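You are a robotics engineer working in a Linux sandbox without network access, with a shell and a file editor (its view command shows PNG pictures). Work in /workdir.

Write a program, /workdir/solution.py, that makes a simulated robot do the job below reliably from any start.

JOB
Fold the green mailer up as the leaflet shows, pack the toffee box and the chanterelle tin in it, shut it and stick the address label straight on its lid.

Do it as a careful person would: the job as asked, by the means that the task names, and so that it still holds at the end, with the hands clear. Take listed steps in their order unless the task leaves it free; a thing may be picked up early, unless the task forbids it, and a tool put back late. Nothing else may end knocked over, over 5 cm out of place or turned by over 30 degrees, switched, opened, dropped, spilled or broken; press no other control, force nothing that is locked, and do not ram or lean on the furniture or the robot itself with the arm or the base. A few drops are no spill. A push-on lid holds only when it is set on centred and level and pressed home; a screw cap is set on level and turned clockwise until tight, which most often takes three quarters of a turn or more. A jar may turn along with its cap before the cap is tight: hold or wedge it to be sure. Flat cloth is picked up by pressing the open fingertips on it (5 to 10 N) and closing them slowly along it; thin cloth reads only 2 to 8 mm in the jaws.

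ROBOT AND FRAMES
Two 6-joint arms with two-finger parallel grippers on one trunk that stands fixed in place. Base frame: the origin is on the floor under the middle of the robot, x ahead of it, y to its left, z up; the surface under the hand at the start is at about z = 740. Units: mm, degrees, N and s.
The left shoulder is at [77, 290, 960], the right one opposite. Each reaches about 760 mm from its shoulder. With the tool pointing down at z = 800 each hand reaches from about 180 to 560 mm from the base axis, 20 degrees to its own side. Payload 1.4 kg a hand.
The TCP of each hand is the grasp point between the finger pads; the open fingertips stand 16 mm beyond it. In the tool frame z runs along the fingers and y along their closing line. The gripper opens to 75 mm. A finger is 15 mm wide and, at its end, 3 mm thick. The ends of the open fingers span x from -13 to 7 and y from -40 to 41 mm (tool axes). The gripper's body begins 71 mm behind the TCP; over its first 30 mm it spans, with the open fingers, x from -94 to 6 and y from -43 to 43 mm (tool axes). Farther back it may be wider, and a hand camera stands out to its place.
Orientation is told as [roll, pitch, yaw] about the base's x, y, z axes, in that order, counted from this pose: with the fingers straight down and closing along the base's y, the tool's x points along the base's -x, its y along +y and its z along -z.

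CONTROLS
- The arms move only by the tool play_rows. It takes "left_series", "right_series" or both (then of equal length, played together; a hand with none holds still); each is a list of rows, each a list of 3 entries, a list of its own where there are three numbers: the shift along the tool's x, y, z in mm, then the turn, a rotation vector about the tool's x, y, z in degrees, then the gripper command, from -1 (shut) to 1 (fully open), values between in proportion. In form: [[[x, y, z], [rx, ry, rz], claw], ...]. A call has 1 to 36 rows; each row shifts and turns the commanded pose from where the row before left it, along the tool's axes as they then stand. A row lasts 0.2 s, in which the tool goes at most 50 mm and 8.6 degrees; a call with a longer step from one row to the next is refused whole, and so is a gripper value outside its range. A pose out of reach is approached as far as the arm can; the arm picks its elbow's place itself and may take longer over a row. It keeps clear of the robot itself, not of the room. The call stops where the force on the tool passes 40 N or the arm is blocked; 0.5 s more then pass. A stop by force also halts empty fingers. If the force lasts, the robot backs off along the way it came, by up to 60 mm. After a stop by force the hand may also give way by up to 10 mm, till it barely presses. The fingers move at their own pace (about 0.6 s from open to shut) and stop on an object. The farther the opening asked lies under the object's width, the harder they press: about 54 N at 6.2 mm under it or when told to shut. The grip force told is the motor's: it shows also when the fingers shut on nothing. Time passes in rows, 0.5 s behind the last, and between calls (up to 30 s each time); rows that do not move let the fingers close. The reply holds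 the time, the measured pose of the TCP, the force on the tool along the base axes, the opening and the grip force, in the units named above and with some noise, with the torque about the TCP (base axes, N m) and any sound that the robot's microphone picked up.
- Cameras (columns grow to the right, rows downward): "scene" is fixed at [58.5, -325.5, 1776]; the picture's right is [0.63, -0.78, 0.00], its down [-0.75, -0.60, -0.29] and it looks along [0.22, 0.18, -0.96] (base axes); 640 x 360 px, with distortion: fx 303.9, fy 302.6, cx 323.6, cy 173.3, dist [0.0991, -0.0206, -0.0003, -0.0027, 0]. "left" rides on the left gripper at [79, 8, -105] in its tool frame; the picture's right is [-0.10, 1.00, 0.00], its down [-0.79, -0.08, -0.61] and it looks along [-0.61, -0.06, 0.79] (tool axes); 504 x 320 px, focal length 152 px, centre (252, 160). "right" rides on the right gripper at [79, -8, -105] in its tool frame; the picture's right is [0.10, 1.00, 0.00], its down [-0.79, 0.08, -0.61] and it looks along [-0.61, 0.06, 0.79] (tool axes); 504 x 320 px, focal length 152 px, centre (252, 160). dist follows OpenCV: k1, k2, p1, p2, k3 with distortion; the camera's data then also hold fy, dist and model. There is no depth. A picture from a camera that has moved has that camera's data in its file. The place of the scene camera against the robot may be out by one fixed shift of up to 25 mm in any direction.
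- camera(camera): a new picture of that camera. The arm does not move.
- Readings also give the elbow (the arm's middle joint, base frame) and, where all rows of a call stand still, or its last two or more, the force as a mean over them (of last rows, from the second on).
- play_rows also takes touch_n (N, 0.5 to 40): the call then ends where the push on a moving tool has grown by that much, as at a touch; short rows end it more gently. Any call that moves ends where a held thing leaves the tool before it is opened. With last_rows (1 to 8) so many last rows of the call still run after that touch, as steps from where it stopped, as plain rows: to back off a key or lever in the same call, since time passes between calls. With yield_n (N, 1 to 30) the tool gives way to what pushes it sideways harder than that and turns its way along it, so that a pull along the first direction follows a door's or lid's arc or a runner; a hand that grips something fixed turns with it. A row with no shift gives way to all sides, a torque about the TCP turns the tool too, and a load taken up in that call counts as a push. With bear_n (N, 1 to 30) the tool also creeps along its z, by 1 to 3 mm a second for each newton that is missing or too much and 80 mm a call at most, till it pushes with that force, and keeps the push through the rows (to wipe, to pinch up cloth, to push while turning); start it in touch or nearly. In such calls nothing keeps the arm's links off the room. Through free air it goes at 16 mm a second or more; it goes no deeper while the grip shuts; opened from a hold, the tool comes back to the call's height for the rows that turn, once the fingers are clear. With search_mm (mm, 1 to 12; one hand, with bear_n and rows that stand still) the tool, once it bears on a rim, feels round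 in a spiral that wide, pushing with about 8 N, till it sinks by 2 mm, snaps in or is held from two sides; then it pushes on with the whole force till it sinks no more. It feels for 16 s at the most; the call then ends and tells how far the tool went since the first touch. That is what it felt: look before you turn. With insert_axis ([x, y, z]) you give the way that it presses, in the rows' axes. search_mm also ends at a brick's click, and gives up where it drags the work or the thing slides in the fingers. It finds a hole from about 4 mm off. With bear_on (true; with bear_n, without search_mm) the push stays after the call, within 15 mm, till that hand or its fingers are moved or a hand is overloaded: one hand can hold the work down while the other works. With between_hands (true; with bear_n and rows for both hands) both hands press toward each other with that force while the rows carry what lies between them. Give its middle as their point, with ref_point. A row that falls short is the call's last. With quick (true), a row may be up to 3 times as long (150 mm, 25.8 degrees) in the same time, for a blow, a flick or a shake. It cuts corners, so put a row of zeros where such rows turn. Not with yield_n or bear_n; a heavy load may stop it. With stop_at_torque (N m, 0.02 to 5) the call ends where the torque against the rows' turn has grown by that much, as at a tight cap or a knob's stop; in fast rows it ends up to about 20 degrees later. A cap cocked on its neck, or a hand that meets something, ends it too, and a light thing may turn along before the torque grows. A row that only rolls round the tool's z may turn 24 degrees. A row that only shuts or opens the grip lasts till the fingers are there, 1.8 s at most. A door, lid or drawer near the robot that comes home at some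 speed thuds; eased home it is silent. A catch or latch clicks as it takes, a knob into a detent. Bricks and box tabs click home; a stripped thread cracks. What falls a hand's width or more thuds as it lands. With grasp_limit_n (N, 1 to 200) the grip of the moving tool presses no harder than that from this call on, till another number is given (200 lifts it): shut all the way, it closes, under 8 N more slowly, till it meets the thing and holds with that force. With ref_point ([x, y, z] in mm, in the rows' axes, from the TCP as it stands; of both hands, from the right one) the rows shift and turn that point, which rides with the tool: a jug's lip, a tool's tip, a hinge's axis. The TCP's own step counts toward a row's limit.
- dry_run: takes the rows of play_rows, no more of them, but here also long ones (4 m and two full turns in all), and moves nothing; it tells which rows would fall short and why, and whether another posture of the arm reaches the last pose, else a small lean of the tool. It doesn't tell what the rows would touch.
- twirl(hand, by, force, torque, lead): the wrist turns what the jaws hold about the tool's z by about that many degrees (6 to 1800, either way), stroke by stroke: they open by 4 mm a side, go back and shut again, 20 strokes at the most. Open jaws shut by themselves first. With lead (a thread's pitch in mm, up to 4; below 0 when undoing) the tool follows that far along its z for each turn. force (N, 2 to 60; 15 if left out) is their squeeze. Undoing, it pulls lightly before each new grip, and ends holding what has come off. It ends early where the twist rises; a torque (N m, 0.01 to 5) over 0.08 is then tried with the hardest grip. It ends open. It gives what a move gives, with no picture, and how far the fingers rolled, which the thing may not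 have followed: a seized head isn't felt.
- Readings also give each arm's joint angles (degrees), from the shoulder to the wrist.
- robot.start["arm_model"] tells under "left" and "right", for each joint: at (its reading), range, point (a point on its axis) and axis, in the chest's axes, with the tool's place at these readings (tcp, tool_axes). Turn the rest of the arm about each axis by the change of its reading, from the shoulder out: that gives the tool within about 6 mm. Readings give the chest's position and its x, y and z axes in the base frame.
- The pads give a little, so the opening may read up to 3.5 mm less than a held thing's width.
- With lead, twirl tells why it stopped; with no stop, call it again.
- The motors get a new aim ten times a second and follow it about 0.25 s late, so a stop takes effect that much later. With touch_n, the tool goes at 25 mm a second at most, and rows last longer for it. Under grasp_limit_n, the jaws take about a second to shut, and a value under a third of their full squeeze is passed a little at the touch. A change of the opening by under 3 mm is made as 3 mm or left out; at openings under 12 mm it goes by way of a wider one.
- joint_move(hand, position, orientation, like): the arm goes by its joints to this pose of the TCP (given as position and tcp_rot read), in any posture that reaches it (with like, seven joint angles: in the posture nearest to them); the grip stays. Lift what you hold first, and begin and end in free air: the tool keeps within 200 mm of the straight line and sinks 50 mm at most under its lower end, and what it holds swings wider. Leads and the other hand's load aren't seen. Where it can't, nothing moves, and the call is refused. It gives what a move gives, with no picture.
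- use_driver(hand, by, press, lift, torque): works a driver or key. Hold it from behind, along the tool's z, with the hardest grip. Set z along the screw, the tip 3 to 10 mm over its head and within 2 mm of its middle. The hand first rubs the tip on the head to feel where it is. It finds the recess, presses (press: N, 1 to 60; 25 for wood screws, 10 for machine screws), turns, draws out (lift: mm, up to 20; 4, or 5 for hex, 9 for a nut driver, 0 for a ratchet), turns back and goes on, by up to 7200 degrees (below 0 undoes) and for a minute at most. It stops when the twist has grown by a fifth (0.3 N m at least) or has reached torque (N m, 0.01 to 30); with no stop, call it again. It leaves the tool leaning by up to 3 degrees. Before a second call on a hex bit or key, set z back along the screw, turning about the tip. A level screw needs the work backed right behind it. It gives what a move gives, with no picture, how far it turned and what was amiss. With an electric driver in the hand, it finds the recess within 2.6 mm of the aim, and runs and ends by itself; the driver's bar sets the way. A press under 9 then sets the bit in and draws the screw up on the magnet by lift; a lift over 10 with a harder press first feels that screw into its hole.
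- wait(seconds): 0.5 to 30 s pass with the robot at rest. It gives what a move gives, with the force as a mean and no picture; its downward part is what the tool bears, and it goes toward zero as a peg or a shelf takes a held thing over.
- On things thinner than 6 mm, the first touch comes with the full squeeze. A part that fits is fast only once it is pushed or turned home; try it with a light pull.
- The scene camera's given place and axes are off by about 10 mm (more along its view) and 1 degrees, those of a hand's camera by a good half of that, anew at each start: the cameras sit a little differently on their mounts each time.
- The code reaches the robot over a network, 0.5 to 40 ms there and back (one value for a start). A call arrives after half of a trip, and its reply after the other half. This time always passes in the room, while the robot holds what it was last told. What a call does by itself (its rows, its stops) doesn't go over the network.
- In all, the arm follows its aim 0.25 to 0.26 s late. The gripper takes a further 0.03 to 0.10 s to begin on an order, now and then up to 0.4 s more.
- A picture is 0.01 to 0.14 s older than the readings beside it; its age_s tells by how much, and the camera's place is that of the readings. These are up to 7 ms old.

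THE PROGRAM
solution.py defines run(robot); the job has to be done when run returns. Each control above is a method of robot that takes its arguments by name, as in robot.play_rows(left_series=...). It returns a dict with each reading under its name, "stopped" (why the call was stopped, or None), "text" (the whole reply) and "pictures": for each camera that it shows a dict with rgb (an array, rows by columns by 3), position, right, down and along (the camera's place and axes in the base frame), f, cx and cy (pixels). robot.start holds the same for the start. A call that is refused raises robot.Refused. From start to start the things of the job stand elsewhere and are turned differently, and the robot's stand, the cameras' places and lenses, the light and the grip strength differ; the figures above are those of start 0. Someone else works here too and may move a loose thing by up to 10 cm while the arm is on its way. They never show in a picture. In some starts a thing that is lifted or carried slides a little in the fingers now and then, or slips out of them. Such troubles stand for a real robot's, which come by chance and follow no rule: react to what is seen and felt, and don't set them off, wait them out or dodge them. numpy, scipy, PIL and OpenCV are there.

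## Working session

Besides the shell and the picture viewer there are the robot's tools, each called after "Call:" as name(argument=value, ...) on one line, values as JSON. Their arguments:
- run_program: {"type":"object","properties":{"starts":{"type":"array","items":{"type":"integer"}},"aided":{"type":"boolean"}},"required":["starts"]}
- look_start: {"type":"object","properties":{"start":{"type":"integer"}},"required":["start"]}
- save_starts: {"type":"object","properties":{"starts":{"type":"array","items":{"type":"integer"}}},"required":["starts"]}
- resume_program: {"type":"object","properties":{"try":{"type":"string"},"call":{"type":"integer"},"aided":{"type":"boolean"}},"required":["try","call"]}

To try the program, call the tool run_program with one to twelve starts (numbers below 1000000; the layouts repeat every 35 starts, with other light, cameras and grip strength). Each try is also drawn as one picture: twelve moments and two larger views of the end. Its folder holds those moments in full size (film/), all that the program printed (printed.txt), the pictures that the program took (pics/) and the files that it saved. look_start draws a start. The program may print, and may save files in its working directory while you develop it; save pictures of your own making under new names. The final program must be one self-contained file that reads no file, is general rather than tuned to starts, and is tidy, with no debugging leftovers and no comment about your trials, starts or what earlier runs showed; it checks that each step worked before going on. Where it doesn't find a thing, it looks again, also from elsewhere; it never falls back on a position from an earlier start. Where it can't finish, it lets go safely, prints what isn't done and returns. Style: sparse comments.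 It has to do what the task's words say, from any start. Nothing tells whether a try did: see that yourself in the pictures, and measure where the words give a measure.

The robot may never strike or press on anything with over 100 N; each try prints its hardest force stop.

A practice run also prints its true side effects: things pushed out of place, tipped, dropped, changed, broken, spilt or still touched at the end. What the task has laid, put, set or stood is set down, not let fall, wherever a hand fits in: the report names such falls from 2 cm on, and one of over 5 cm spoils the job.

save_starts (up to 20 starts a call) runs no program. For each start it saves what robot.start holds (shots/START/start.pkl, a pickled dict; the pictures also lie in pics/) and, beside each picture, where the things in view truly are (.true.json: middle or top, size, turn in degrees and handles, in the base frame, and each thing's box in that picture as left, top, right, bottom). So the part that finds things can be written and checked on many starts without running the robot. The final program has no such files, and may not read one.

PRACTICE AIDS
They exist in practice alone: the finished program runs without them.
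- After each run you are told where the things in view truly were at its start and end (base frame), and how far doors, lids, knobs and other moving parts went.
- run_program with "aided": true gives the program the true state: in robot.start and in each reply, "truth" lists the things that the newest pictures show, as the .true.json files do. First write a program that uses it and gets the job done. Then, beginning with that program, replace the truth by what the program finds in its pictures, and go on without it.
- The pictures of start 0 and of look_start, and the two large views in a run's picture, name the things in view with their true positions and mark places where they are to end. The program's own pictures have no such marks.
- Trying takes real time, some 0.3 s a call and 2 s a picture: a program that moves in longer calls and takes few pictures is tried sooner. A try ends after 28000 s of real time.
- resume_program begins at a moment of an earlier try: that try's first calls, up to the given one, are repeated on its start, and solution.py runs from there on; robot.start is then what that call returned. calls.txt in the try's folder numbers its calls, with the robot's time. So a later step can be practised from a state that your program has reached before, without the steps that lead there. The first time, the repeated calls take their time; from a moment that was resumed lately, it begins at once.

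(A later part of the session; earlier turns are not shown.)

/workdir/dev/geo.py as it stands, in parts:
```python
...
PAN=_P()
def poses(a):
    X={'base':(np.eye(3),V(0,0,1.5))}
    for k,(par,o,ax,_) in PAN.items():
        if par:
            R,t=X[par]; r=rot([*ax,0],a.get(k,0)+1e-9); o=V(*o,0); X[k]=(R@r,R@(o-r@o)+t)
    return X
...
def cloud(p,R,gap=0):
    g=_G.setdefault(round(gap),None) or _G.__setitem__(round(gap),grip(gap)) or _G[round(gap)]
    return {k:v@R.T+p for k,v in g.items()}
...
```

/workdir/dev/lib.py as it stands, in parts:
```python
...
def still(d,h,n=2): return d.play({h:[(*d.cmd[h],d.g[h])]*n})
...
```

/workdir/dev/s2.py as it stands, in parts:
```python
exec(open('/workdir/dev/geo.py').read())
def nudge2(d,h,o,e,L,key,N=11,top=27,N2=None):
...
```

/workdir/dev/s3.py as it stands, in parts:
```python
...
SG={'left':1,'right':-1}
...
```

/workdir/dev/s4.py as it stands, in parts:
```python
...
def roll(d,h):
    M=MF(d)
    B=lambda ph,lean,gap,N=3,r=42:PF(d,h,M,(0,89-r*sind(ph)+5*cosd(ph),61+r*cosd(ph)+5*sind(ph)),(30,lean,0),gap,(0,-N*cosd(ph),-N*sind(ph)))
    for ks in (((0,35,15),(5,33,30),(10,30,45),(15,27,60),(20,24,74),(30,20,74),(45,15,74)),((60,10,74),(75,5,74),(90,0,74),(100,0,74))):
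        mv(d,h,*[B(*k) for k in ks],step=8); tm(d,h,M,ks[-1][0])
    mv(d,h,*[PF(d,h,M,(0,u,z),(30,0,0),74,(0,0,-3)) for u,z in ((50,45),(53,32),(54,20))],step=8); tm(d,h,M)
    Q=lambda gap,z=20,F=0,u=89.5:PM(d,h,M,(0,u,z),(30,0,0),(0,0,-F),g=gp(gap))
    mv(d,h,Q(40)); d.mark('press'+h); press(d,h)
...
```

```bash
cd /workdir; python3 - <<'E'
import cv2,numpy as np,pickle
ims=[cv2.imread(f'/workdir/shots/{s}/pics/000_{c}.png') for s,c in((10,'left'),(3,'right'),(20,'left'),(27,'right'))]
ims+=[pickle.load(open(f,'rb'))['pic']['rgb'][:,:,::-1] for f in('runs/033_start10/up_left.pkl','runs/044_start10/done_left.pkl')]
cv2.imwrite('/tmp/a.png',np.vstack([np.hstack(ims[i:i+2]) for i in(0,2,4)]))
E
cat shots/10/pics/000_left.true.json | head -c 1500; cat shots/10/pics/000_left.json
```

```text
{"time_s": 0.0, "things": [{"name": "green mailer", "centre": [448.0, 16.0, 741.0], "size": [186.0, 113.0, 3.0], "yaw": -179.0, "tilt": 0, "foot_top_z": [740.0, 743.0], "box": [203, 128, 251, 179]}, {"name": "toffee box", "centre": [595.0, 214.0, 749.0], "size": [110.0, 45.0, 18.0], "yaw": -37.0, "tilt": 0, "foot_top_z": [740.0, 758.0], "box": [277, 178, 296, 200]}, {"name": "green mailer inside", "top": [448.0, 12.0, 743.0], "size": [142.0, 86.0], "yaw": -179.0}, {"name": "chanterelle tin", "centre": [458.0, 313.0, 749.0], "size": [90.0, 52.0, 18.0], "yaw": -46.0, "tilt": 0, "foot_top_z": [740.0, 758.0], "box": [312, 141, 350, 170]}, {"name": "address label", "centre": [569.0, -438.0, 815.0], "size": [76.0, 114.0, 0.0], "yaw": -77.0, "tilt": 0, "foot_top_z": [814.0, 816.0], "box": [103, 204, 119, 217]}, {"name": "green mailer right back ear", "centre": [334.0, -70.0, 741.0], "handles": [[314.0, -67.0, 741.0]], "moves": "turns", "axis": [-0.01, 1.0, 0.0], "pivot": [359.0, -72.0, 741.0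], "now": 0.0, "shut_open": [90.0, 0.0], "box": [179, 112, 202, 133]}, {"name": "green mailer right lid wing", "centre": [345.0, -158.0, 741.0], "handles": [[324.0, -169.0, 741.0]], "moves": "turns", "axis": [-0.01, 1.0, 0.0], "pivot": [367.0, -155.0, 741.0], "now": 0.0, "shut_open": [90.0, 0.0], "box": [142, 118, 181, 138]}, {"name": "green mailer right outer wall", "centre": [324.0, 15.0, 741.0], "moves": "turns", "axis": [-0.01, 1.0, 0.0], "pivot": [354.0, 15.0, 741.0], "now": -0.0, "shut_open{"position": [176.4, 107.1, 1111.6], "right": [0.1002, 0.995, 0.0002], "down": [0.7869, -0.0795, 0.612], "along": [0.6089, -0.0611, -0.7908], "f": 151.7, "cx": 252.0, "cy": 160.0, "age_s": 0.02}
```

View /tmp/a.png

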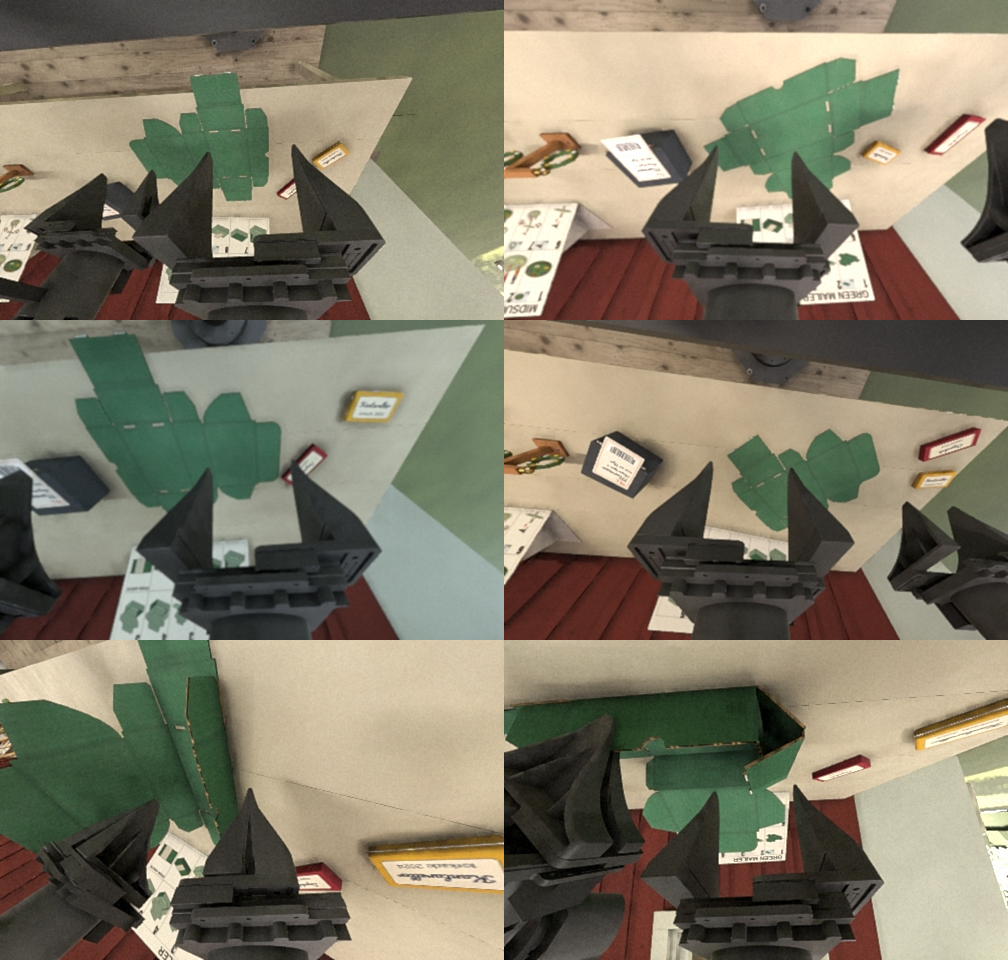

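```bash
cd /workdir; cat > solution.py <<'E'
exec(open('/workdir/dev/s4.py').read())
def run(robot):
    d=Dev(robot); d.lax=1; d.pic('scene'); M=MF(d); c=M.P(60,0,0); rng=np.random.default_rng(1); out=[]
    park={h:(V(300,SG[h]*380,950),rpy([0,-10,0])) for h in SG}
    for h in SG:
        d.jgo(OTHER[h],*park[OTHER[h]],-1); n=0
        while n<18:
            o=(rng.uniform(-5,40),rng.uniform(-15,50),rng.choice([0,0,0,-30,45,90])); R=ori(h,*o)
            p=V(rng.uniform(340,560),SG[h]*rng.uniform(-40,220),rng.uniform(800,930))
            if d.kin[h].ik(p,R)[1]<6: continue
            C=np.vstack(list(cloud(p,R).values()))
            if C[:,2].min()<775 or (C[C[:,1]<-130][:,2]<835).any() or (C[C[:,0]<190][:,2]<920).any(): continue
            cam=p+R@V(79,0,-105); al=R@V(-.85,0,.2)*0+R@V(-.3,0,.95); w=(c-cam)/np.linalg.norm(c-cam)
            if w@al<0.8: continue
            d.jgo(h,p,R,-1); still(d,h,1); pic=d.pic(h); n+=1
            out.append(dict(h=h,pic=pic,read={k:v for k,v in d.last.items() if k not in('pictures','truth','text')},truth=d.truth))
            d.cmd[h]=d.cmd[h]; mv(d,h,up(d,h,max(10,880-p[2])))
    pickle.dump(dict(out=out,start={k:v for k,v in robot.start.items()},M=(M.c,M.R)),open('cal.pk','wb'))
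E
```

```text
(no output)
```

Call:
run_program(starts=[10,3,20,27], aided=true)

```text
start 10: the program ran to its end; ended at 150 s after 147 calls; force stops 0; side effects: none; picture: runs/048_start10/film.png
truly, at the start (base frame, mm): green mailer middle [448.0, 16.0, 741.0], turned -179.0 degrees; toffee box middle [595.0, 214.0, 749.0], turned -37.0 degrees; green mailer inside top [448.0, 12.0, 743.0], turned -179.0 degrees; chanterelle tin middle [458.0, 313.0, 749.0], turned -46.0 degrees; address label middle [569.0, -438.0, 815.0], turned -77.0 degrees; green mailer right back ear middle [334.0, -70.0, 741.0], turned to 0.0 degrees (shut 90.0, open 0.0); green mailer right lid wing middle [345.0, -158.0, 741.0], turned to 0.0 degrees (shut 90.0, open 0.0); green mailer right outer wall middle [324.0, 15.0, 741.0], turned to -0.0 degrees (shut 90.0, open 0.0); green mailer right wall top middle [290.0, 15.0, 741.0], turned to -0.0 degrees (shut 90.0, open 0.0); green mailer right inner wall middle [256.0, 14.0, 741.0], turned to -0.0 degrees (shut 90.0, open 0.0); green mailer back wall middle [448.0, -71.0, 741.0], turned to -0.0 degrees (shut 90.0, open 0.0); green mailer lid middle [449.0, -156.0, 741.0], turned to -0.0 degrees (shut 90.0, open 0.0); green mailer right front ear middle [332.0, 101.0, 741.0], turned to -0.0 degrees (shut 90.0, open 0.0); green mailer tuck flap middle [450.0, -238.0, 741.0], turned to -0.0 degrees (shut 90.0, open 0.0); green mailer front wall middle [447.0, 103.0, 741.0], turned to 0.0 degrees (shut 90.0, open 0.0); green mailer left lid wing middle [554.0, -156.0, 741.0], turned to 0.0 degrees (shut 90.0, open 0.0)
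truly, at the end (base frame, mm): green mailer middle [448.0, 16.0, 741.0], turned -179.0 degrees; toffee box middle [595.0, 214.0, 749.0], turned -37.0 degrees; green mailer inside top [448.0, 12.0, 743.0], turned -179.0 degrees; chanterelle tin middle [458.0, 313.0, 749.0], turned -46.0 degrees; address label middle [569.0, -438.0, 815.0], turned -77.0 degrees; green mailer left lid wing middle [554.0, -156.0, 741.0], turned to 0.0 degrees (shut 90.0, open 0.0); green mailer lid middle [449.0, -156.0, 741.0], turned to -0.0 degrees (shut 90.0, open 0.0); green mailer left back ear middle [563.0, -68.0, 741.0], turned to 0.0 degrees (shut 90.0, open 0.0); green mailer tuck flap middle [450.0, -238.0, 741.0], turned to -0.0 degrees (shut 90.0, open 0.0); green mailer back wall middle [448.0, -71.0, 741.0], turned to -0.0 degrees (shut 90.0, open 0.0); green mailer left outer wall middle [572.0, 18.0, 741.0], turned to -0.0 degrees (shut 90.0, open 0.0); green mailer left wall top middle [605.0, 18.0, 741.0], turned to 0.0 degrees (shut 90.0, open 0.0); green mailer right lid wing middle [345.0, -158.0, 741.0], turned to 0.0 degrees (shut 90.0, open 0.0); green mailer left inner wall middle [639.0, 18.0, 741.0], turned to 0.0 degrees (shut 90.0, open 0.0); green mailer right back ear middle [334.0, -70.0, 741.0], turned to 0.0 degrees (shut 90.0, open 0.0); label feeder middle [594.0, -432.0, 777.0], turned -77.0 degrees
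truly, parts that move: green mailer right back ear turns from 90 (shut) to 0 (open) degrees: 0 at the start, 0 to 0 on the way, 0 at the end; green mailer right lid wing turns from 90 (shut) to 0 (open) degrees: 0 at the start, 0 to 0 on the way, 0 at the end; green mailer right outer wall turns from 90 (shut) to 0 (open) degrees: -0 at the start, -0 to -0 on the way, -0 at the end; green mailer right wall top turns from 90 (shut) to 0 (open) degrees: -0 at the start, -0 to -0 on the way, -0 at the end; green mailer right inner wall turns from 90 (shut) to 0 (open) degrees: -0 at the start, -0 to -0 on the way, -0 at the end; green mailer back wall turns from 90 (shut) to 0 (open) degrees: -0 at the start, -0 to -0 on the way, -0 at the end; green mailer lid turns from 90 (shut) to 0 (open) degrees: -0 at the start, -0 to -0 on the way, -0 at the end; green mailer right front ear turns from 90 (shut) to 0 (open) degrees: -0 at the start, -0 to -0 on the way, -0 at the end

start 3: the program ran to its end; ended at 144 s after 147 calls; force stops 0; side effects: none; picture: runs/048_start3/film.png
truly, at the start (base frame, mm): green mailer middle [444.0, -81.0, 741.0], turned -67.0 degrees; toffee box middle [459.0, 329.0, 749.0], turned -9.0 degrees; green mailer inside top [447.0, -79.0, 743.0], turned -67.0 degrees; chanterelle tin middle [511.0, 172.0, 749.0], turned -112.0 degrees; address label middle [464.0, -414.0, 815.0], turned -82.0 degrees; green mailer left inner wall middle [369.0, 95.0, 741.0], turned to 0.0 degrees (shut 90.0, open 0.0); green mailer left wall top middle [382.0, 64.0, 741.0], turned to 0.0 degrees (shut 90.0, open 0.0); green mailer front wall middle [364.0, -115.0, 741.0], turned to 0.0 degrees (shut 90.0, open 0.0);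 green mailer right front ear middle [410.0, -220.0, 741.0], turned to -0.0 degrees (shut 90.0, open 0.0); green mailer left outer wall middle [395.0, 33.0, 741.0], turned to -0.0 degrees (shut 90.0, open 0.0); green mailer left front ear middle [320.0, -9.0, 741.0], turned to -0.0 degrees (shut 90.0, open 0.0); green mailer right outer wall middle [492.0, -195.0, 741.0], turned to -0.0 degrees (shut 90.0, open 0.0); green mailer left back ear middle [478.0, 58.0, 741.0], turned to 0.0 degrees (shut 90.0, open 0.0); green mailer right wall top middle [505.0, -226.0, 741.0], turned to 0.0 degrees (shut 90.0, open 0.0); green mailer right inner wall middle [519.0, -257.0, 741.0], turned to 0.0 degrees (shut 90.0, open 0.0); green mailer back wall middle [524.0, -47.0, 741.0], turned to -0.0 degrees (shut 90.0, open 0.0)
truly, at the end (base frame, mm): green mailer middle [444.0, -81.0, 741.0], turned -67.0 degrees; toffee box middle [459.0, 329.0, 749.0], turned -9.0 degrees; green mailer inside top [447.0, -79.0, 743.0], turned -67.0 degrees; chanterelle tin middle [511.0, 172.0, 749.0], turned -112.0 degrees; address label middle [464.0, -414.0, 815.0], turned -82.0 degrees; green mailer left front ear middle [320.0, -9.0, 741.0], turned to -0.0 degrees (shut 90.0, open 0.0); green mailer left outer wall middle [395.0, 33.0, 741.0], turned to -0.0 degrees (shut 90.0, open 0.0); green mailer left wall top middle [382.0, 64.0, 741.0], turned to 0.0 degrees (shut 90.0, open 0.0); green mailer left inner wall middle [369.0, 95.0, 741.0], turned to 0.0 degrees (shut 90.0, open 0.0); green mailer front wall middle [364.0, -115.0, 741.0], turned to 0.0 degrees (shut 90.0, open 0.0); green mailer left back ear middle [478.0, 58.0, 741.0], turned to 0.0 degrees (shut 90.0, open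 0.0); green mailer back wall middle [524.0, -47.0, 741.0], turned to -0.0 degrees (shut 90.0, open 0.0); green mailer left lid wing middle [562.0, 83.0, 741.0], turned to 0.0 degrees (shut 90.0, open 0.0); green mailer right front ear middle [410.0, -220.0, 741.0], turned to -0.0 degrees (shut 90.0, open 0.0); green mailer right outer wall middle [492.0, -195.0, 741.0], turned to -0.0 degrees (shut 90.0, open 0.0); green mailer lid middle [602.0, -13.0, 741.0], turned to -0.0 degrees (shut 90.0, open 0.0)
truly, parts that move: green mailer left inner wall turns from 90 (shut) to 0 (open) degrees: 0 at the start, 0 to 0 on the way, 0 at the end; green mailer left wall top turns from 90 (shut) to 0 (open) degrees: 0 at the start, 0 to 0 on the way, 0 at the end; green mailer front wall turns from 90 (shut) to 0 (open) degrees: 0 at the start, 0 to 0 on the way, 0 at the end; green mailer right front ear turns from 90 (shut) to 0 (open) degrees: -0 at the start, -0 to -0 on the way, -0 at the end; green mailer left outer wall turns from 90 (shut) to 0 (open) degrees: -0 at the start, -0 to -0 on the way, -0 at the end; green mailer left front ear turns from 90 (shut) to 0 (open) degrees: -0 at the start, -0 to -0 on the way, -0 at the end; green mailer right outer wall turns from 90 (shut) to 0 (open) degrees: -0 at the start, -0 to -0 on the way, -0 at the end; green mailer left back ear turns from 90 (shut) to 0 (open) degrees: 0 at the start, 0 to 0 on the way, 0 at the end

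start 20: the program ran to its end; ended at 152 s after 147 calls; force stops 0; side effects: none; picture: runs/048_start20/film.png
truly, at the start (base frame, mm): green mailer middle [407.0, -102.0, 741.0], turned 0.0 degrees; toffee box middle [441.0, 236.0, 749.0], turned -38.0 degrees; green mailer inside top [407.0, -98.0, 743.0], turned 0.0 degrees; chanterelle tin middle [316.0, 350.0, 749.0], turned 84.0 degrees; address label middle [399.0, -331.0, 815.0], turned -88.0 degrees; green mailer left outer wall middle [283.0, -101.0, 741.0], turned to -0.0 degrees (shut 90.0, open 0.0); green mailer left lid wing middle [303.0, 72.0, 741.0], turned to 0.0 degrees (shut 90.0, open 0.0); green mailer left front ear middle [292.0, -187.0, 741.0], turned to -0.0 degrees (shut 90.0, open 0.0); green mailer left wall top middle [249.0, -101.0, 741.0], turned to -0.0 degrees (shut 90.0, open 0.0); green mailer left inner wall middle [216.0, -101.0, 741.0], turned to -0.0 degrees (shut 90.0, open 0.0); green mailer tuck flap middle [408.0, 152.0, 741.0], turned to -0.0 degrees (shut 90.0, open 0.0); green mailer lid middle [408.0, 71.0, 741.0], turned to -0.0 degrees (shut 90.0, open 0.0); green mailer front wall middle [407.0, -189.0, 741.0], turned to 0.0 degrees (shut 90.0, open 0.0); green mailer left back ear middle [293.0, -16.0, 741.0], turned to 0.0 degrees (shut 90.0, open 0.0); green mailer back wall middle [408.0, -15.0, 741.0], turned to -0.0 degrees (shut 90.0, open 0.0); label feeder middle [425.0, -330.0, 777.0], turned -88.0 degrees
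truly, at the end (base frame, mm): green mailer middle [407.0, -102.0, 741.0], turned 0.0 degrees; toffee box middle [441.0, 236.0, 749.0], turned -38.0 degrees; green mailer inside top [407.0, -98.0, 743.0], turned 0.0 degrees; chanterelle tin middle [316.0, 350.0, 749.0], turned 84.0 degrees; address label middle [399.0, -331.0, 815.0], turned -88.0 degrees; green mailer front wall middle [407.0, -189.0, 741.0], turned to 0.0 degrees (shut 90.0, open 0.0); label feeder middle [425.0, -330.0, 777.0], turned -88.0 degrees; green mailer right front ear middle [522.0, -188.0, 741.0], turned to -0.0 degrees (shut 90.0, open 0.0); green mailer left front ear middle [292.0, -187.0, 741.0], turned to -0.0 degrees (shut 90.0, open 0.0); green mailer right outer wall middle [531.0, -103.0, 741.0], turned to -0.0 degrees (shut 90.0, open 0.0); green mailer left outer wall middle [283.0, -101.0, 741.0], turned to -0.0 degrees (shut 90.0, open 0.0); green mailer right wall top middle [565.0, -103.0, 741.0], turned to 0.0 degrees (shut 90.0, open 0.0); green mailer back wall middle [408.0, -15.0, 741.0], turned to -0.0 degrees (shut 90.0, open 0.0); green mailer left wall top middle [249.0, -101.0, 741.0], turned to -0.0 degrees (shut 90.0, open 0.0); green mailer right inner wall middle [598.0, -103.0, 741.0], turned to 0.0 degrees (shut 90.0, open 0.0); green mailer right back ear middle [522.0, -17.0, 741.0], turned to 0.0 degrees (shut 90.0, open 0.0)
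truly, parts that move: green mailer left outer wall turns from 90 (shut) to 0 (open) degrees: -0 at the start, -0 to -0 on the way, -0 at the end; green mailer left lid wing turns from 90 (shut) to 0 (open) degrees: 0 at the start, 0 to 0 on the way, 0 at the end; green mailer left front ear turns from 90 (shut) to 0 (open) degrees: -0 at the start, -0 to -0 on the way, -0 at the end; green mailer left wall top turns from 90 (shut) to 0 (open) degrees: -0 at the start, -0 to -0 on the way, -0 at the end; green mailer left inner wall turns from 90 (shut) to 0 (open) degrees: -0 at the start, -0 to -0 on the way, -0 at the end; green mailer tuck flap turns from 90 (shut) to 0 (open) degrees: -0 at the start, -0 to -0 on the way, -0 at the end; green mailer lid turns from 90 (shut) to 0 (open) degrees: -0 at the start, -0 to -0 on the way, -0 at the end; green mailer front wall turns from 90 (shut) to 0 (open) degrees: 0 at the start, 0 to 0 on the way, 0 at the end

start 27: the program ran to its end; ended at 150 s after 147 calls; force stops 0; side effects: none; picture: runs/048_start27/film.png
truly, at the start (base frame, mm): green mailer middle [511.0, 55.0, 741.0], turned 41.0 degrees; toffee box middle [280.0, 425.0, 749.0], turned -58.0 degrees; green mailer inside top [508.0, 58.0, 743.0], turned 41.0 degrees; chanterelle tin middle [380.0, 470.0, 749.0], turned 103.0 degrees; address label middle [398.0, -362.0, 815.0], turned -126.0 degrees; green mailer tuck flap middle [343.0, 246.0, 741.0], turned to -0.0 degrees (shut 90.0, open 0.0); green mailer lid middle [397.0, 184.0, 741.0], turned to -0.0 degrees (shut 90.0, open 0.0); green mailer left lid wing middle [318.0, 116.0, 741.0], turned to 0.0 degrees (shut 90.0, open 0.0); green mailer right lid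 wing middle [475.0, 254.0, 741.0], turned to 0.0 degrees (shut 90.0, open 0.0); green mailer back wall middle [453.0, 120.0, 741.0], turned to -0.0 degrees (shut 90.0, open 0.0); green mailer left inner wall middle [367.0, -71.0, 741.0], turned to 0.0 degrees (shut 90.0, open 0.0); green mailer left back ear middle [368.0, 43.0, 741.0], turned to 0.0 degrees (shut 90.0, open 0.0); green mailer left wall top middle [392.0, -49.0, 741.0], turned to 0.0 degrees (shut 90.0, open 0.0); green mailer left outer wall middle [418.0, -27.0, 741.0], turned to -0.0 degrees (shut 90.0, open 0.0); green mailer right back ear middle [541.0, 195.0, 741.0], turned to 0.0 degrees (shut 90.0, open 0.0); green mailer left front ear middle [481.0, -85.0, 741.0], turned to -0.0 degrees (shut 90.0, open 0.0)
truly, at the end (base frame, mm): green mailer middle [511.0, 55.0, 741.0], turned 41.0 degrees; toffee box middle [280.0, 425.0, 749.0], turned -58.0 degrees; green mailer inside top [508.0, 58.0, 743.0], turned 41.0 degrees; chanterelle tin middle [380.0, 470.0, 749.0], turned 103.0 degrees; address label middle [398.0, -362.0, 815.0], turned -126.0 degrees; green mailer left back ear middle [368.0, 43.0, 741.0], turned to 0.0 degrees (shut 90.0, open 0.0); green mailer left outer wall middle [418.0, -27.0, 741.0], turned to -0.0 degrees (shut 90.0, open 0.0); green mailer left wall top middle [392.0, -49.0, 741.0], turned to 0.0 degrees (shut 90.0, open 0.0); green mailer left inner wall middle [367.0, -71.0, 741.0], turned to 0.0 degrees (shut 90.0, open 0.0); green mailer left lid wing middle [318.0, 116.0, 741.0], turned to 0.0 degrees (shut 90.0, open 0.0); green mailer left front ear middle [481.0, -85.0, 741.0], turned to -0.0 degrees (shut 90.0, open 0.0); green mailer back wall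 middle [453.0, 120.0, 741.0], turned to -0.0 degrees (shut 90.0, open 0.0); green mailer lid middle [397.0, 184.0, 741.0], turned to -0.0 degrees (shut 90.0, open 0.0); green mailer front wall middle [568.0, -10.0, 741.0], turned to 0.0 degrees (shut 90.0, open 0.0); green mailer tuck flap middle [343.0, 246.0, 741.0], turned to -0.0 degrees (shut 90.0, open 0.0); green mailer right back ear middle [541.0, 195.0, 741.0], turned to 0.0 degrees (shut 90.0, open 0.0)
truly, parts that move: green mailer tuck flap turns from 90 (shut) to 0 (open) degrees: -0 at the start, -0 to -0 on the way, -0 at the end; green mailer lid turns from 90 (shut) to 0 (open) degrees: -0 at the start, -0 to -0 on the way, -0 at the end; green mailer left lid wing turns from 90 (shut) to 0 (open) degrees: 0 at the start, 0 to 0 on the way, 0 at the end; green mailer right lid wing turns from 90 (shut) to 0 (open) degrees: 0 at the start, 0 to 0 on the way, 0 at the end; green mailer back wall turns from 90 (shut) to 0 (open) degrees: -0 at the start, -0 to -0 on the way, -0 at the end; green mailer left inner wall turns from 90 (shut) to 0 (open) degrees: 0 at the start, 0 to 0 on the way, 0 at the end; green mailer left back ear turns from 90 (shut) to 0 (open) degrees: 0 at the start, 0 to 0 on the way, 0 at the end; green mailer left wall top turns from 90 (shut) to 0 (open) degrees: 0 at the start, 0 to 0 on the way, 0 at the end
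```

```bash
cd /workdir; cat > dev/vis.py <<'E'
exec(open('/workdir/dev/geo.py').read())
from scipy.ndimage import map_coordinates
def border(poly,step=6):
    A=np.array(poly,float);B=np.roll(A,-1,0);P=[];D=[]
    for a,b in zip(A,B):
        L=np.linalg.norm(b-a);n=max(1,int(L/step));P.append(a+(b-a)*((np.arange(n)+.5)/n)[:,None]);D.append(np.tile((b-a)/L,(n,1)))
    return np.vstack(P),np.vstack(D)
def build():
    global EDGE
    EDGE={k:border(v[3]) for k,v in PAN.items()}
build()
def lift(P,z): return np.c_[P,np.full(len(P),z)]
class View:
    def __init__(s,pic):
        s.rgb=pic['rgb']; s.p=np.array(pic['position'],float); s.R=Rot.from_matrix(np.array([pic['right'],pic['down'],pic['along']]).T).as_matrix()
        s.f=pic['f']; s.c=V(pic['cx'],pic['cy'])-.5
        x=cv2.GaussianBlur(s.rgb.astype(np.float32),(0,0),.7)
        s.red=x[...,0]; s.green=np.log((x[...,1]+6)/(x[...,0]+6)); s.val=x.max(2)
    def px(s,P):
        Q=(P-s.p)@s.R; return Q[:,:2]/np.maximum(Q[:,2:],10)*s.f+s.c
    def at(s,im,q): return map_coordinates(im,[q[...,1],q[...,0]],order=1,cval=0)
def outline(v,Rm,cm,a):
    """border points of the card that lie on its silhouette: panel, point, direction in the picture"""
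    X=poses(a); H,W_=s=v.red.shape; mask=np.zeros((H*2,W_*2),np.uint8); w=lambda k,P,z:(lift(P,z)@X[k][0].T+X[k][1])@Rm.T+cm
    for k in PAN:
        q=v.px(np.vstack([w(k,np.array(PAN[k][3],float),z) for z in(-1.5,1.5)]))
        cv2.fillConvexPoly(mask,cv2.convexHull(np.clip((q+.25)*32,-2e5,2e5).astype(np.int32)),1,shift=4)
    out=[]
    for k,(P,D) in EDGE.items():
        q=[v.px(w(k,P,z)) for z in(-1.5,1.5)]; t=v.px(w(k,P+D,1.5))-q[1]; n=np.c_[t[:,1],-t[:,0]]; n/=np.linalg.norm(n,axis=1)[:,None]+1e-9
        c=v.px(w(k,P.mean(0)[None],0)); n*=np.sign(((q[1]-c)*n).sum(1))[:,None]
        top=((q[1]-q[0])*n).sum(1)>0; e=np.where(top[:,None],q[1],q[0])
        ok=(e>3).all(1)&(e<[W_-4,H-4]).all(1)
        for d in(1.2,2.5,4): ok&=v.at(mask,(e+n*d+.25)*2)==0
        ok&=v.at(mask,(e-n*2.5+.25)*2)>0
        if ok.any(): out.append((k,np.c_[P,np.where(top,1.5,-1.5)][ok],n[ok]))
    return out
def place(out,Rm,cm,a):
    X=poses(a); return np.vstack([(P@X[k][0].T+X[k][1]) for k,P,_ in out])@Rm.T+cm
def edges(v,q,n,N):
    t=np.arange(-N-3,N+3.01,.5); Q=q[:,None]+n[:,None]*t[None,:,None]
    r=v.at(v.red,Q); g=v.at(v.green,Q)
    sc=(r[:,8:-4]-r[:,4:-8])*(g[:,1:-11]>.35)*(g[:,11:-1]<.3)*(r[:,11:-1]>90); t=t[6:-6]
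    i=(np.minimum(sc,60)*np.exp(-.5*(t/N)**2)+sc*.02).argmax(1); k=np.arange(len(q))
    gr=np.maximum(r[:,7:-5]-r[:,5:-7],0)**2*(np.abs(t-t[i][:,None])<=2)
    return (gr*t).sum(1)/(gr.sum(1)+1e-6),sc[k,i]>20
def fit(v,state,x0,sig,reach=(14,10,7,5,3,2,2)):
    """state(x) -> (R, origin, angles) of the mailer"""
    x=np.array(x0,float); sig=np.array(sig,float)
    for N in reach:
        out=outline(v,*state(x))
        if not out: return x,0,9,None
        n=np.vstack([o[2] for o in out]); f=lambda x:v.px(place(out,*state(x))); q=f(x); d,ok=edges(v,q,n,N)
        J=np.array([((f(x+np.eye(len(x))[i]*.1)-q)*n).sum(1)/.1 for i in range(len(x))]).T; dx=np.zeros(len(x))
        for it in range(8):
            e=d-J@dx; w=ok/(1+(e/max(.5,N*.7*.7**it))**2)
            A=J.T@(J*w[:,None])+np.diag(4/sig**2); dx=np.linalg.solve(A,J.T@(w*d)-4*(x-x0)/sig**2)
        x+=dx
    v.dbg=(q,n,d,ok,e,out)
    return x,int((ok&(abs(e)<1)).sum()),float(np.sqrt((w*e*e).sum()/(w.sum()+1e-9))),np.linalg.inv(A)
def draw(v,Rm,cm,a,sc=2):
    im=cv2.resize(v.rgb[:,:,::-1],None,fx=sc,fy=sc,interpolation=cv2.INTER_CUBIC); X=poses(a)
    for k in PAN:
        q=v.px((lift(np.array(PAN[k][3],float),1.5)@X[k][0].T+X[k][1])@Rm.T+cm)
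        cv2.polylines(im,[np.clip(((q+.5)*sc-.5)*16,-1e5,1e5).astype(np.int32)],True,(255,0,255),1,cv2.LINE_AA,4)
    return im
E
cat > /tmp/c1.py <<'E'
exec(open('/workdir/dev/vis.py').read())
import sys
res={}
for s in (10,3,20,27):
    D=pickle.load(open(f'/workdir/runs/048_start{s}/cal.pk','rb')); c,R=D['M']; ims=[]; res[s]=[]
    for o in D['out']:
        v=View(o['pic']); h=o['h']; tp=np.array(o['read'][h+'_position'])
        def state(x):
            r=Rot.from_rotvec(x[3:],degrees=True).as_matrix(); return r@R,tp+r@(c-tp)+x[:3],{}
        x,n,e,C=fit(v,state,np.zeros(6),[20,20,20,6,6,6],(25,20,14,10,7,5,3,2,2))
        res[s].append((x,n,e,state(x)[:2]))
        if s in(10,3): print(s,h[0],tp.round(),np.array(o['read'][h+'_tcp_rot']).round(),x,n,round(e,2))
        ims.append(draw(v,*state(x),1)[:220])
    cv2.imwrite(f'/tmp/c{s}.png',np.vstack([np.hstack(ims[i:i+2]) for i in(0,2,18)]))
pickle.dump(res,open('/tmp/res.pk','wb'))
E
time python3 /tmp/c1.py
```

```text
10 l [548.  40. 854.] [-47. -12.   6.] [ 0.8  0.5  2.3  0.4 -0.2 -1.3] 35 0.26
10 l [459. -33. 898.] [-12. -32.   3.] [ 1.4  1.1  4.5  1.3  0.6 -2.3] 45 0.23
10 l [407.  77. 816.] [ -6. -19.   1.] [-2.9 -0.8  2.2  0.8  0.5 -2.1] 35 0.23
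10 l [498. 102. 836.] [-31. -41. -33.] [ 2.2  1.4  2.9  0.8 -0.1 -2. ] 24 0.21
10 l [451.  -8. 881.] [  2. -48. -90.] [ 1.2  3.9  5.5  0.3 -0.5 -2. ] 51 0.23
10 l [349.  97. 861.] [  4. -36. -46.] [ 1.   0.3  1.6  1.1  0.3 -2.7] 32 0.21
10 l [527. 115. 835.] [ -2. -26. -89.] [-3.8  0.4  4.  -0.1 -0.2 -1.7] 50 0.28
10 l [505.  -2. 904.] [ 13. -34. -49.] [-1.1 -1.4  1.6  1.  -0.2 -1.7] 45 0.26
10 l [380. 170. 825.] [-41.  -3.  31.] [-1.1  1.3 -1.9  0.5 -0.1 -1.9] 30 0.23
10 l [530.  82. 836.] [-32. -26. -37.] [-2.5  1.4  4.  -0.  -0.5 -1.6] 43 0.2
10 l [498. 177. 836.] [ -5. -27. -88.] [ 0.  -1.   4.3  0.1  0.2 -2. ] 32 0.21
10 l [470. -32. 887.] [ 19. -32. -51.] [ 3.1 -1.5  2.8  1.2  0.5 -2.3] 44 0.24
10 l [485.  26. 899.] [-38. -30.  11.] [ 0.8  1.6  0.9  0.8 -0.3 -2.3] 48 0.31
10 l [354. 176. 820.] [  5. -39. -92.] [-2.1 -0.3 -0.2 -0.1 -0.2 -1.4] 16 0.15
10 l [378.  63. 801.] [ -6. -12.   0.] [ 0.3  0.8  3.3  0.6  0.9 -2.7] 44 0.23
10 l [363. 125. 849.] [ -4. -13. -44.] [-1.1 -0.7  1.8  0.3 -0.1 -2. ] 53 0.34
10 l [384. 222. 832.] [-20. -10.   2.] [-1.  -2.3  0.5  0.2  0.7 -1.9] 38 0.22
10 l [484.  76. 876.] [-12. -12.   1.] [ 2.6  0.4  3.5  0.5  0.7 -2.8] 59 0.26
10 r [409. -41. 875.] [ 4. -4. -0.] [ 2.2  2.3  2.2  1.7  0.7 -1.4] 110 0.35
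10 r [ 506. -118.  918.] [ 35. -33. -11.] [ 1.8  2.   5.7  1.2  0.2 -1.1] 74 0.33
10 r [356. -88. 827.] [ -7. -30.  46.] [-0.4  5.2  1.2  2.1  0.6 -1. ] 113 0.28
10 r [ 407. -161.  868.] [18. -1.  0.] [ 1.9  2.6  1.7  1.3  0.5 -1. ] 110 0.34
10 r [430. -37. 910.] [ 37. -32.  34.] [-0.1  2.8  7.2  1.8  0.9 -0.6] 67 0.27
10 r [426. -20. 909.] [ 24. -23.  40.] [-0.1  3.8  5.8  1.7  1.  -1. ] 86 0.29
10 r [ 477. -141.  866.] [48. -9. -4.] [-0.2  0.7  5.1  1.1  0.  -1.6] 76 0.25
10 r [ 386. -219.  897.] [  2. -14.  45.] [-0.8  4.  -0.6  1.7  0.1 -1.1] 134 0.33
10 r [421. -58. 863.] [-11. -26.  93.] [-1.2  5.2  1.8  2.1  1.  -0.9] 103 0.36
10 r [ 404. -154.  858.] [ 13.  12. -28.] [ 2.8  0.3  1.6  0.9  0.5 -1.3] 102 0.33
10 r [ 518. -124.  847.] [40. -5. -2.] [ 2.1 -1.4  4.3  1.2  0.  -1.8] 74 0.29
10 r [439. -56. 860.] [  4. -31. -31.] [ 4.2 -0.   2.4  1.9  0.6 -1.2] 99 0.27
10 r [ 424. -164.  877.] [-0. -1. -0.] [ 1.5  3.   0.8  1.2  0.4 -1. ] 114 0.36
10 r [472. -36. 899.] [ 41. -11. -34.] [ 3.4  1.8  5.4  1.5  0.6 -1.1] 79 0.3
10 r [ 459. -161.  868.] [-6. 10. 89.] [-3.7  3.5 -2.2  1.6  0.6 -1.2] 121 0.4
10 r [ 380. -133.  873.] [-22.  12.  88.] [-1.8  4.1 -2.3  2.1  1.2 -1.2] 127 0.34
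10 r [350.  -6. 826.] [-6. -8.  1.] [-2.6  6.4  1.3  1.5  0.6 -1.2] 114 0.26
10 r [ 550. -169.  888.] [-19. -13.  92.] [-2.5  1.2 -0.4  2.1  0.1 -0.8] 128 0.39
3 l [548.  42. 859.] [-46. -12.   6.] [-6.2 -5.2 -0.9  1.   2.3  0.4] 85 0.23
3 l [460. -33. 896.] [-12. -32.   3.] [-5.9  0.8 -2.6  0.3  1.2  1.1] 103 0.28
3 l [407.  78. 817.] [ -6. -19.   1.] [-9.4 -0.9 -3.6  0.6  1.2  1.2] 53 0.32
3 l [499. 102. 836.] [-31. -41. -33.] [-5.1  4.4 -8.7  0.8  1.8  0. ] 42 0.15
3 l [452. -10. 878.] [  2. -48. -91.] [-3.   9.4 -7.9  0.9  0.8  1. ] 45 0.26
3 l [349. 101. 860.] [  4. -36. -47.] [-5.1  3.3 -7.7  0.8  1.4  1.2] 58 0.28
3 l [529. 114. 834.] [ -2. -26. -89.] [ 0.8  9.  -6.5  1.1  1.5  0.5] 53 0.26
3 l [505.   0. 907.] [ 13. -34. -49.] [-2.   4.5 -3.3  0.9  1.6  1.1] 89 0.26
3 l [381. 170. 826.] [-41.  -2.  31.] [-6.2 -4.3 -2.4  0.4  2.1  0.3] 43 0.18
3 l [534.  83. 838.] [-32. -27. -37.] [-6.5  5.5 -4.8  0.8  1.7 -0. ] 47 0.21
3 l [498. 176. 835.] [ -5. -27. -89.] [ 0.2  9.9 -5.7  1.4  1.6  0.5] 50 0.24
3 l [469. -31. 890.] [ 19. -32. -51.] [-0.8  6.4 -3.1  0.7  1.5  1.2] 81 0.25
3 l [485.  26. 898.] [-38. -30.  10.] [-6.9 -1.1 -5.1  0.2  1.6  0.6] 76 0.24
3 l [354. 174. 821.] [  4. -39. -92.] [-2.4  2.3 -7.6  2.1  1.6  0.6] 16 0.2
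3 l [379.  64. 801.] [ -6. -12.   0.] [-9.9 -1.6 -2.6  0.6  1.2  0.8] 44 0.32
3 l [365. 125. 848.] [ -4. -13. -45.] [-5.2  8.  -1.3  1.1  1.8  0.8] 48 0.23
3 l [532. 125. 903.] [-27. -25.   6.] [-7.4 -1.2 -4.2  0.6  1.8  0.5] 80 0.23
3 l [385. 218. 830.] [-20. -10.   2.] [-7.5  0.1 -2.7  0.9  2.1  0.2] 35 0.18
3 r [485. -77. 876.] [ 12. -12.  -1.] [ 7.   5.7 -8.3 -4.4  1.6  3.6] 21 0.31
3 r [408. -39. 874.] [ 4. -4.  0.] [10.1 -3.2 -8.1 -3.1  2.2  5.6] 26 0.33
3 r [ 507. -115.  920.] [ 35. -33. -11.] [ 6.2  4.  -1.9 -5.1  1.7  3.6] 25 0.21
3 r [357. -85. 828.] [ -7. -29.  47.] [-0.9 -2.7  0.1 -1.4  0.6 -0.5] 4 0.22
3 r [ 405. -160.  869.] [18. -1.  0.] [ 11.5  -1.6 -10.5  -1.1   2.4   5.1] 14 0.24
3 r [429. -37. 911.] [ 37. -32.  34.] [ 4.6  4.6  2.5 -2.2  0.3  4.3] 14 0.18
3 r [427. -21. 910.] [ 24. -23.  40.] [ 4.6  5.5 -1.  -2.4  0.7  4.7] 8 0.17
3 r [ 477. -141.  868.] [48. -8. -4.] [ 4.6  5.7  0.4 -0.6 -0.6  1.7] 6 0.13
3 r [ 385. -217.  898.] [  2. -14.  45.] [  1.5   9.4 -12.1  -1.   -0.5   2.3] 7 0.2
3 r [423. -60. 866.] [-11. -26.  92.] [ 7.4  3.  -8.5 -1.6  1.   2.3] 10 0.39
3 r [ 403. -154.  859.] [ 13.  12. -28.] [ 2.5  5.8 -6.  -2.2  2.4  4. ] 29 0.27
3 r [ 518. -124.  847.] [40. -5. -2.] [ 5.6 11.  -4.9 -3.1 -0.   2.5] 14 0.14
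3 r [438. -56. 861.] [  4. -31. -31.] [ 3.4 -1.5 -5.7 -6.4  3.1  3.4] 22 0.29
3 r [ 424. -166.  881.] [-1. -1. -0.] [ 8.4  1.7 -4.5 -2.6  3.8  5.3] 20 0.25
3 r [472. -36. 900.] [ 41. -11. -34.] [  7.5   0.2 -12.9  -4.4   1.    3.8] 33 0.35
3 r [ 458. -162.  868.] [-6. 10. 89.] [ 4.8  5.4 -9.8 -2.5  3.6  5.2] 18 0.26
3 r [ 380. -135.  875.] [-22.  12.  88.] [ 9.6  8.  -5.3 -5.3  3.7  4.6] 19 0.18
3 r [350.  -5. 826.] [-6. -8.  0.] [ 0.3  0.5 -3.1 -3.7  2.3  2. ] 9 0.33
real	0m11.723s
user	0m11.702s
sys	0m0.128s
```

```bash
cd /workdir; cat > /tmp/c2.py <<'E'
exec(open('/workdir/dev/vis.py').read())
res=pickle.load(open('/tmp/res.pk','rb')); ims=[]
for s,i in((10,25),(3,30)):
    o=pickle.load(open(f'/workdir/runs/048_start{s}/cal.pk','rb'))['out'][i]; v=View(o['pic'])
    ims.append(draw(v,*res[s][i][3],{},2.5)[:450,100:1200])
cv2.imwrite('/tmp/a.png',np.vstack(ims))
E
python3 /tmp/c2.py
```

```text
(no output)
```

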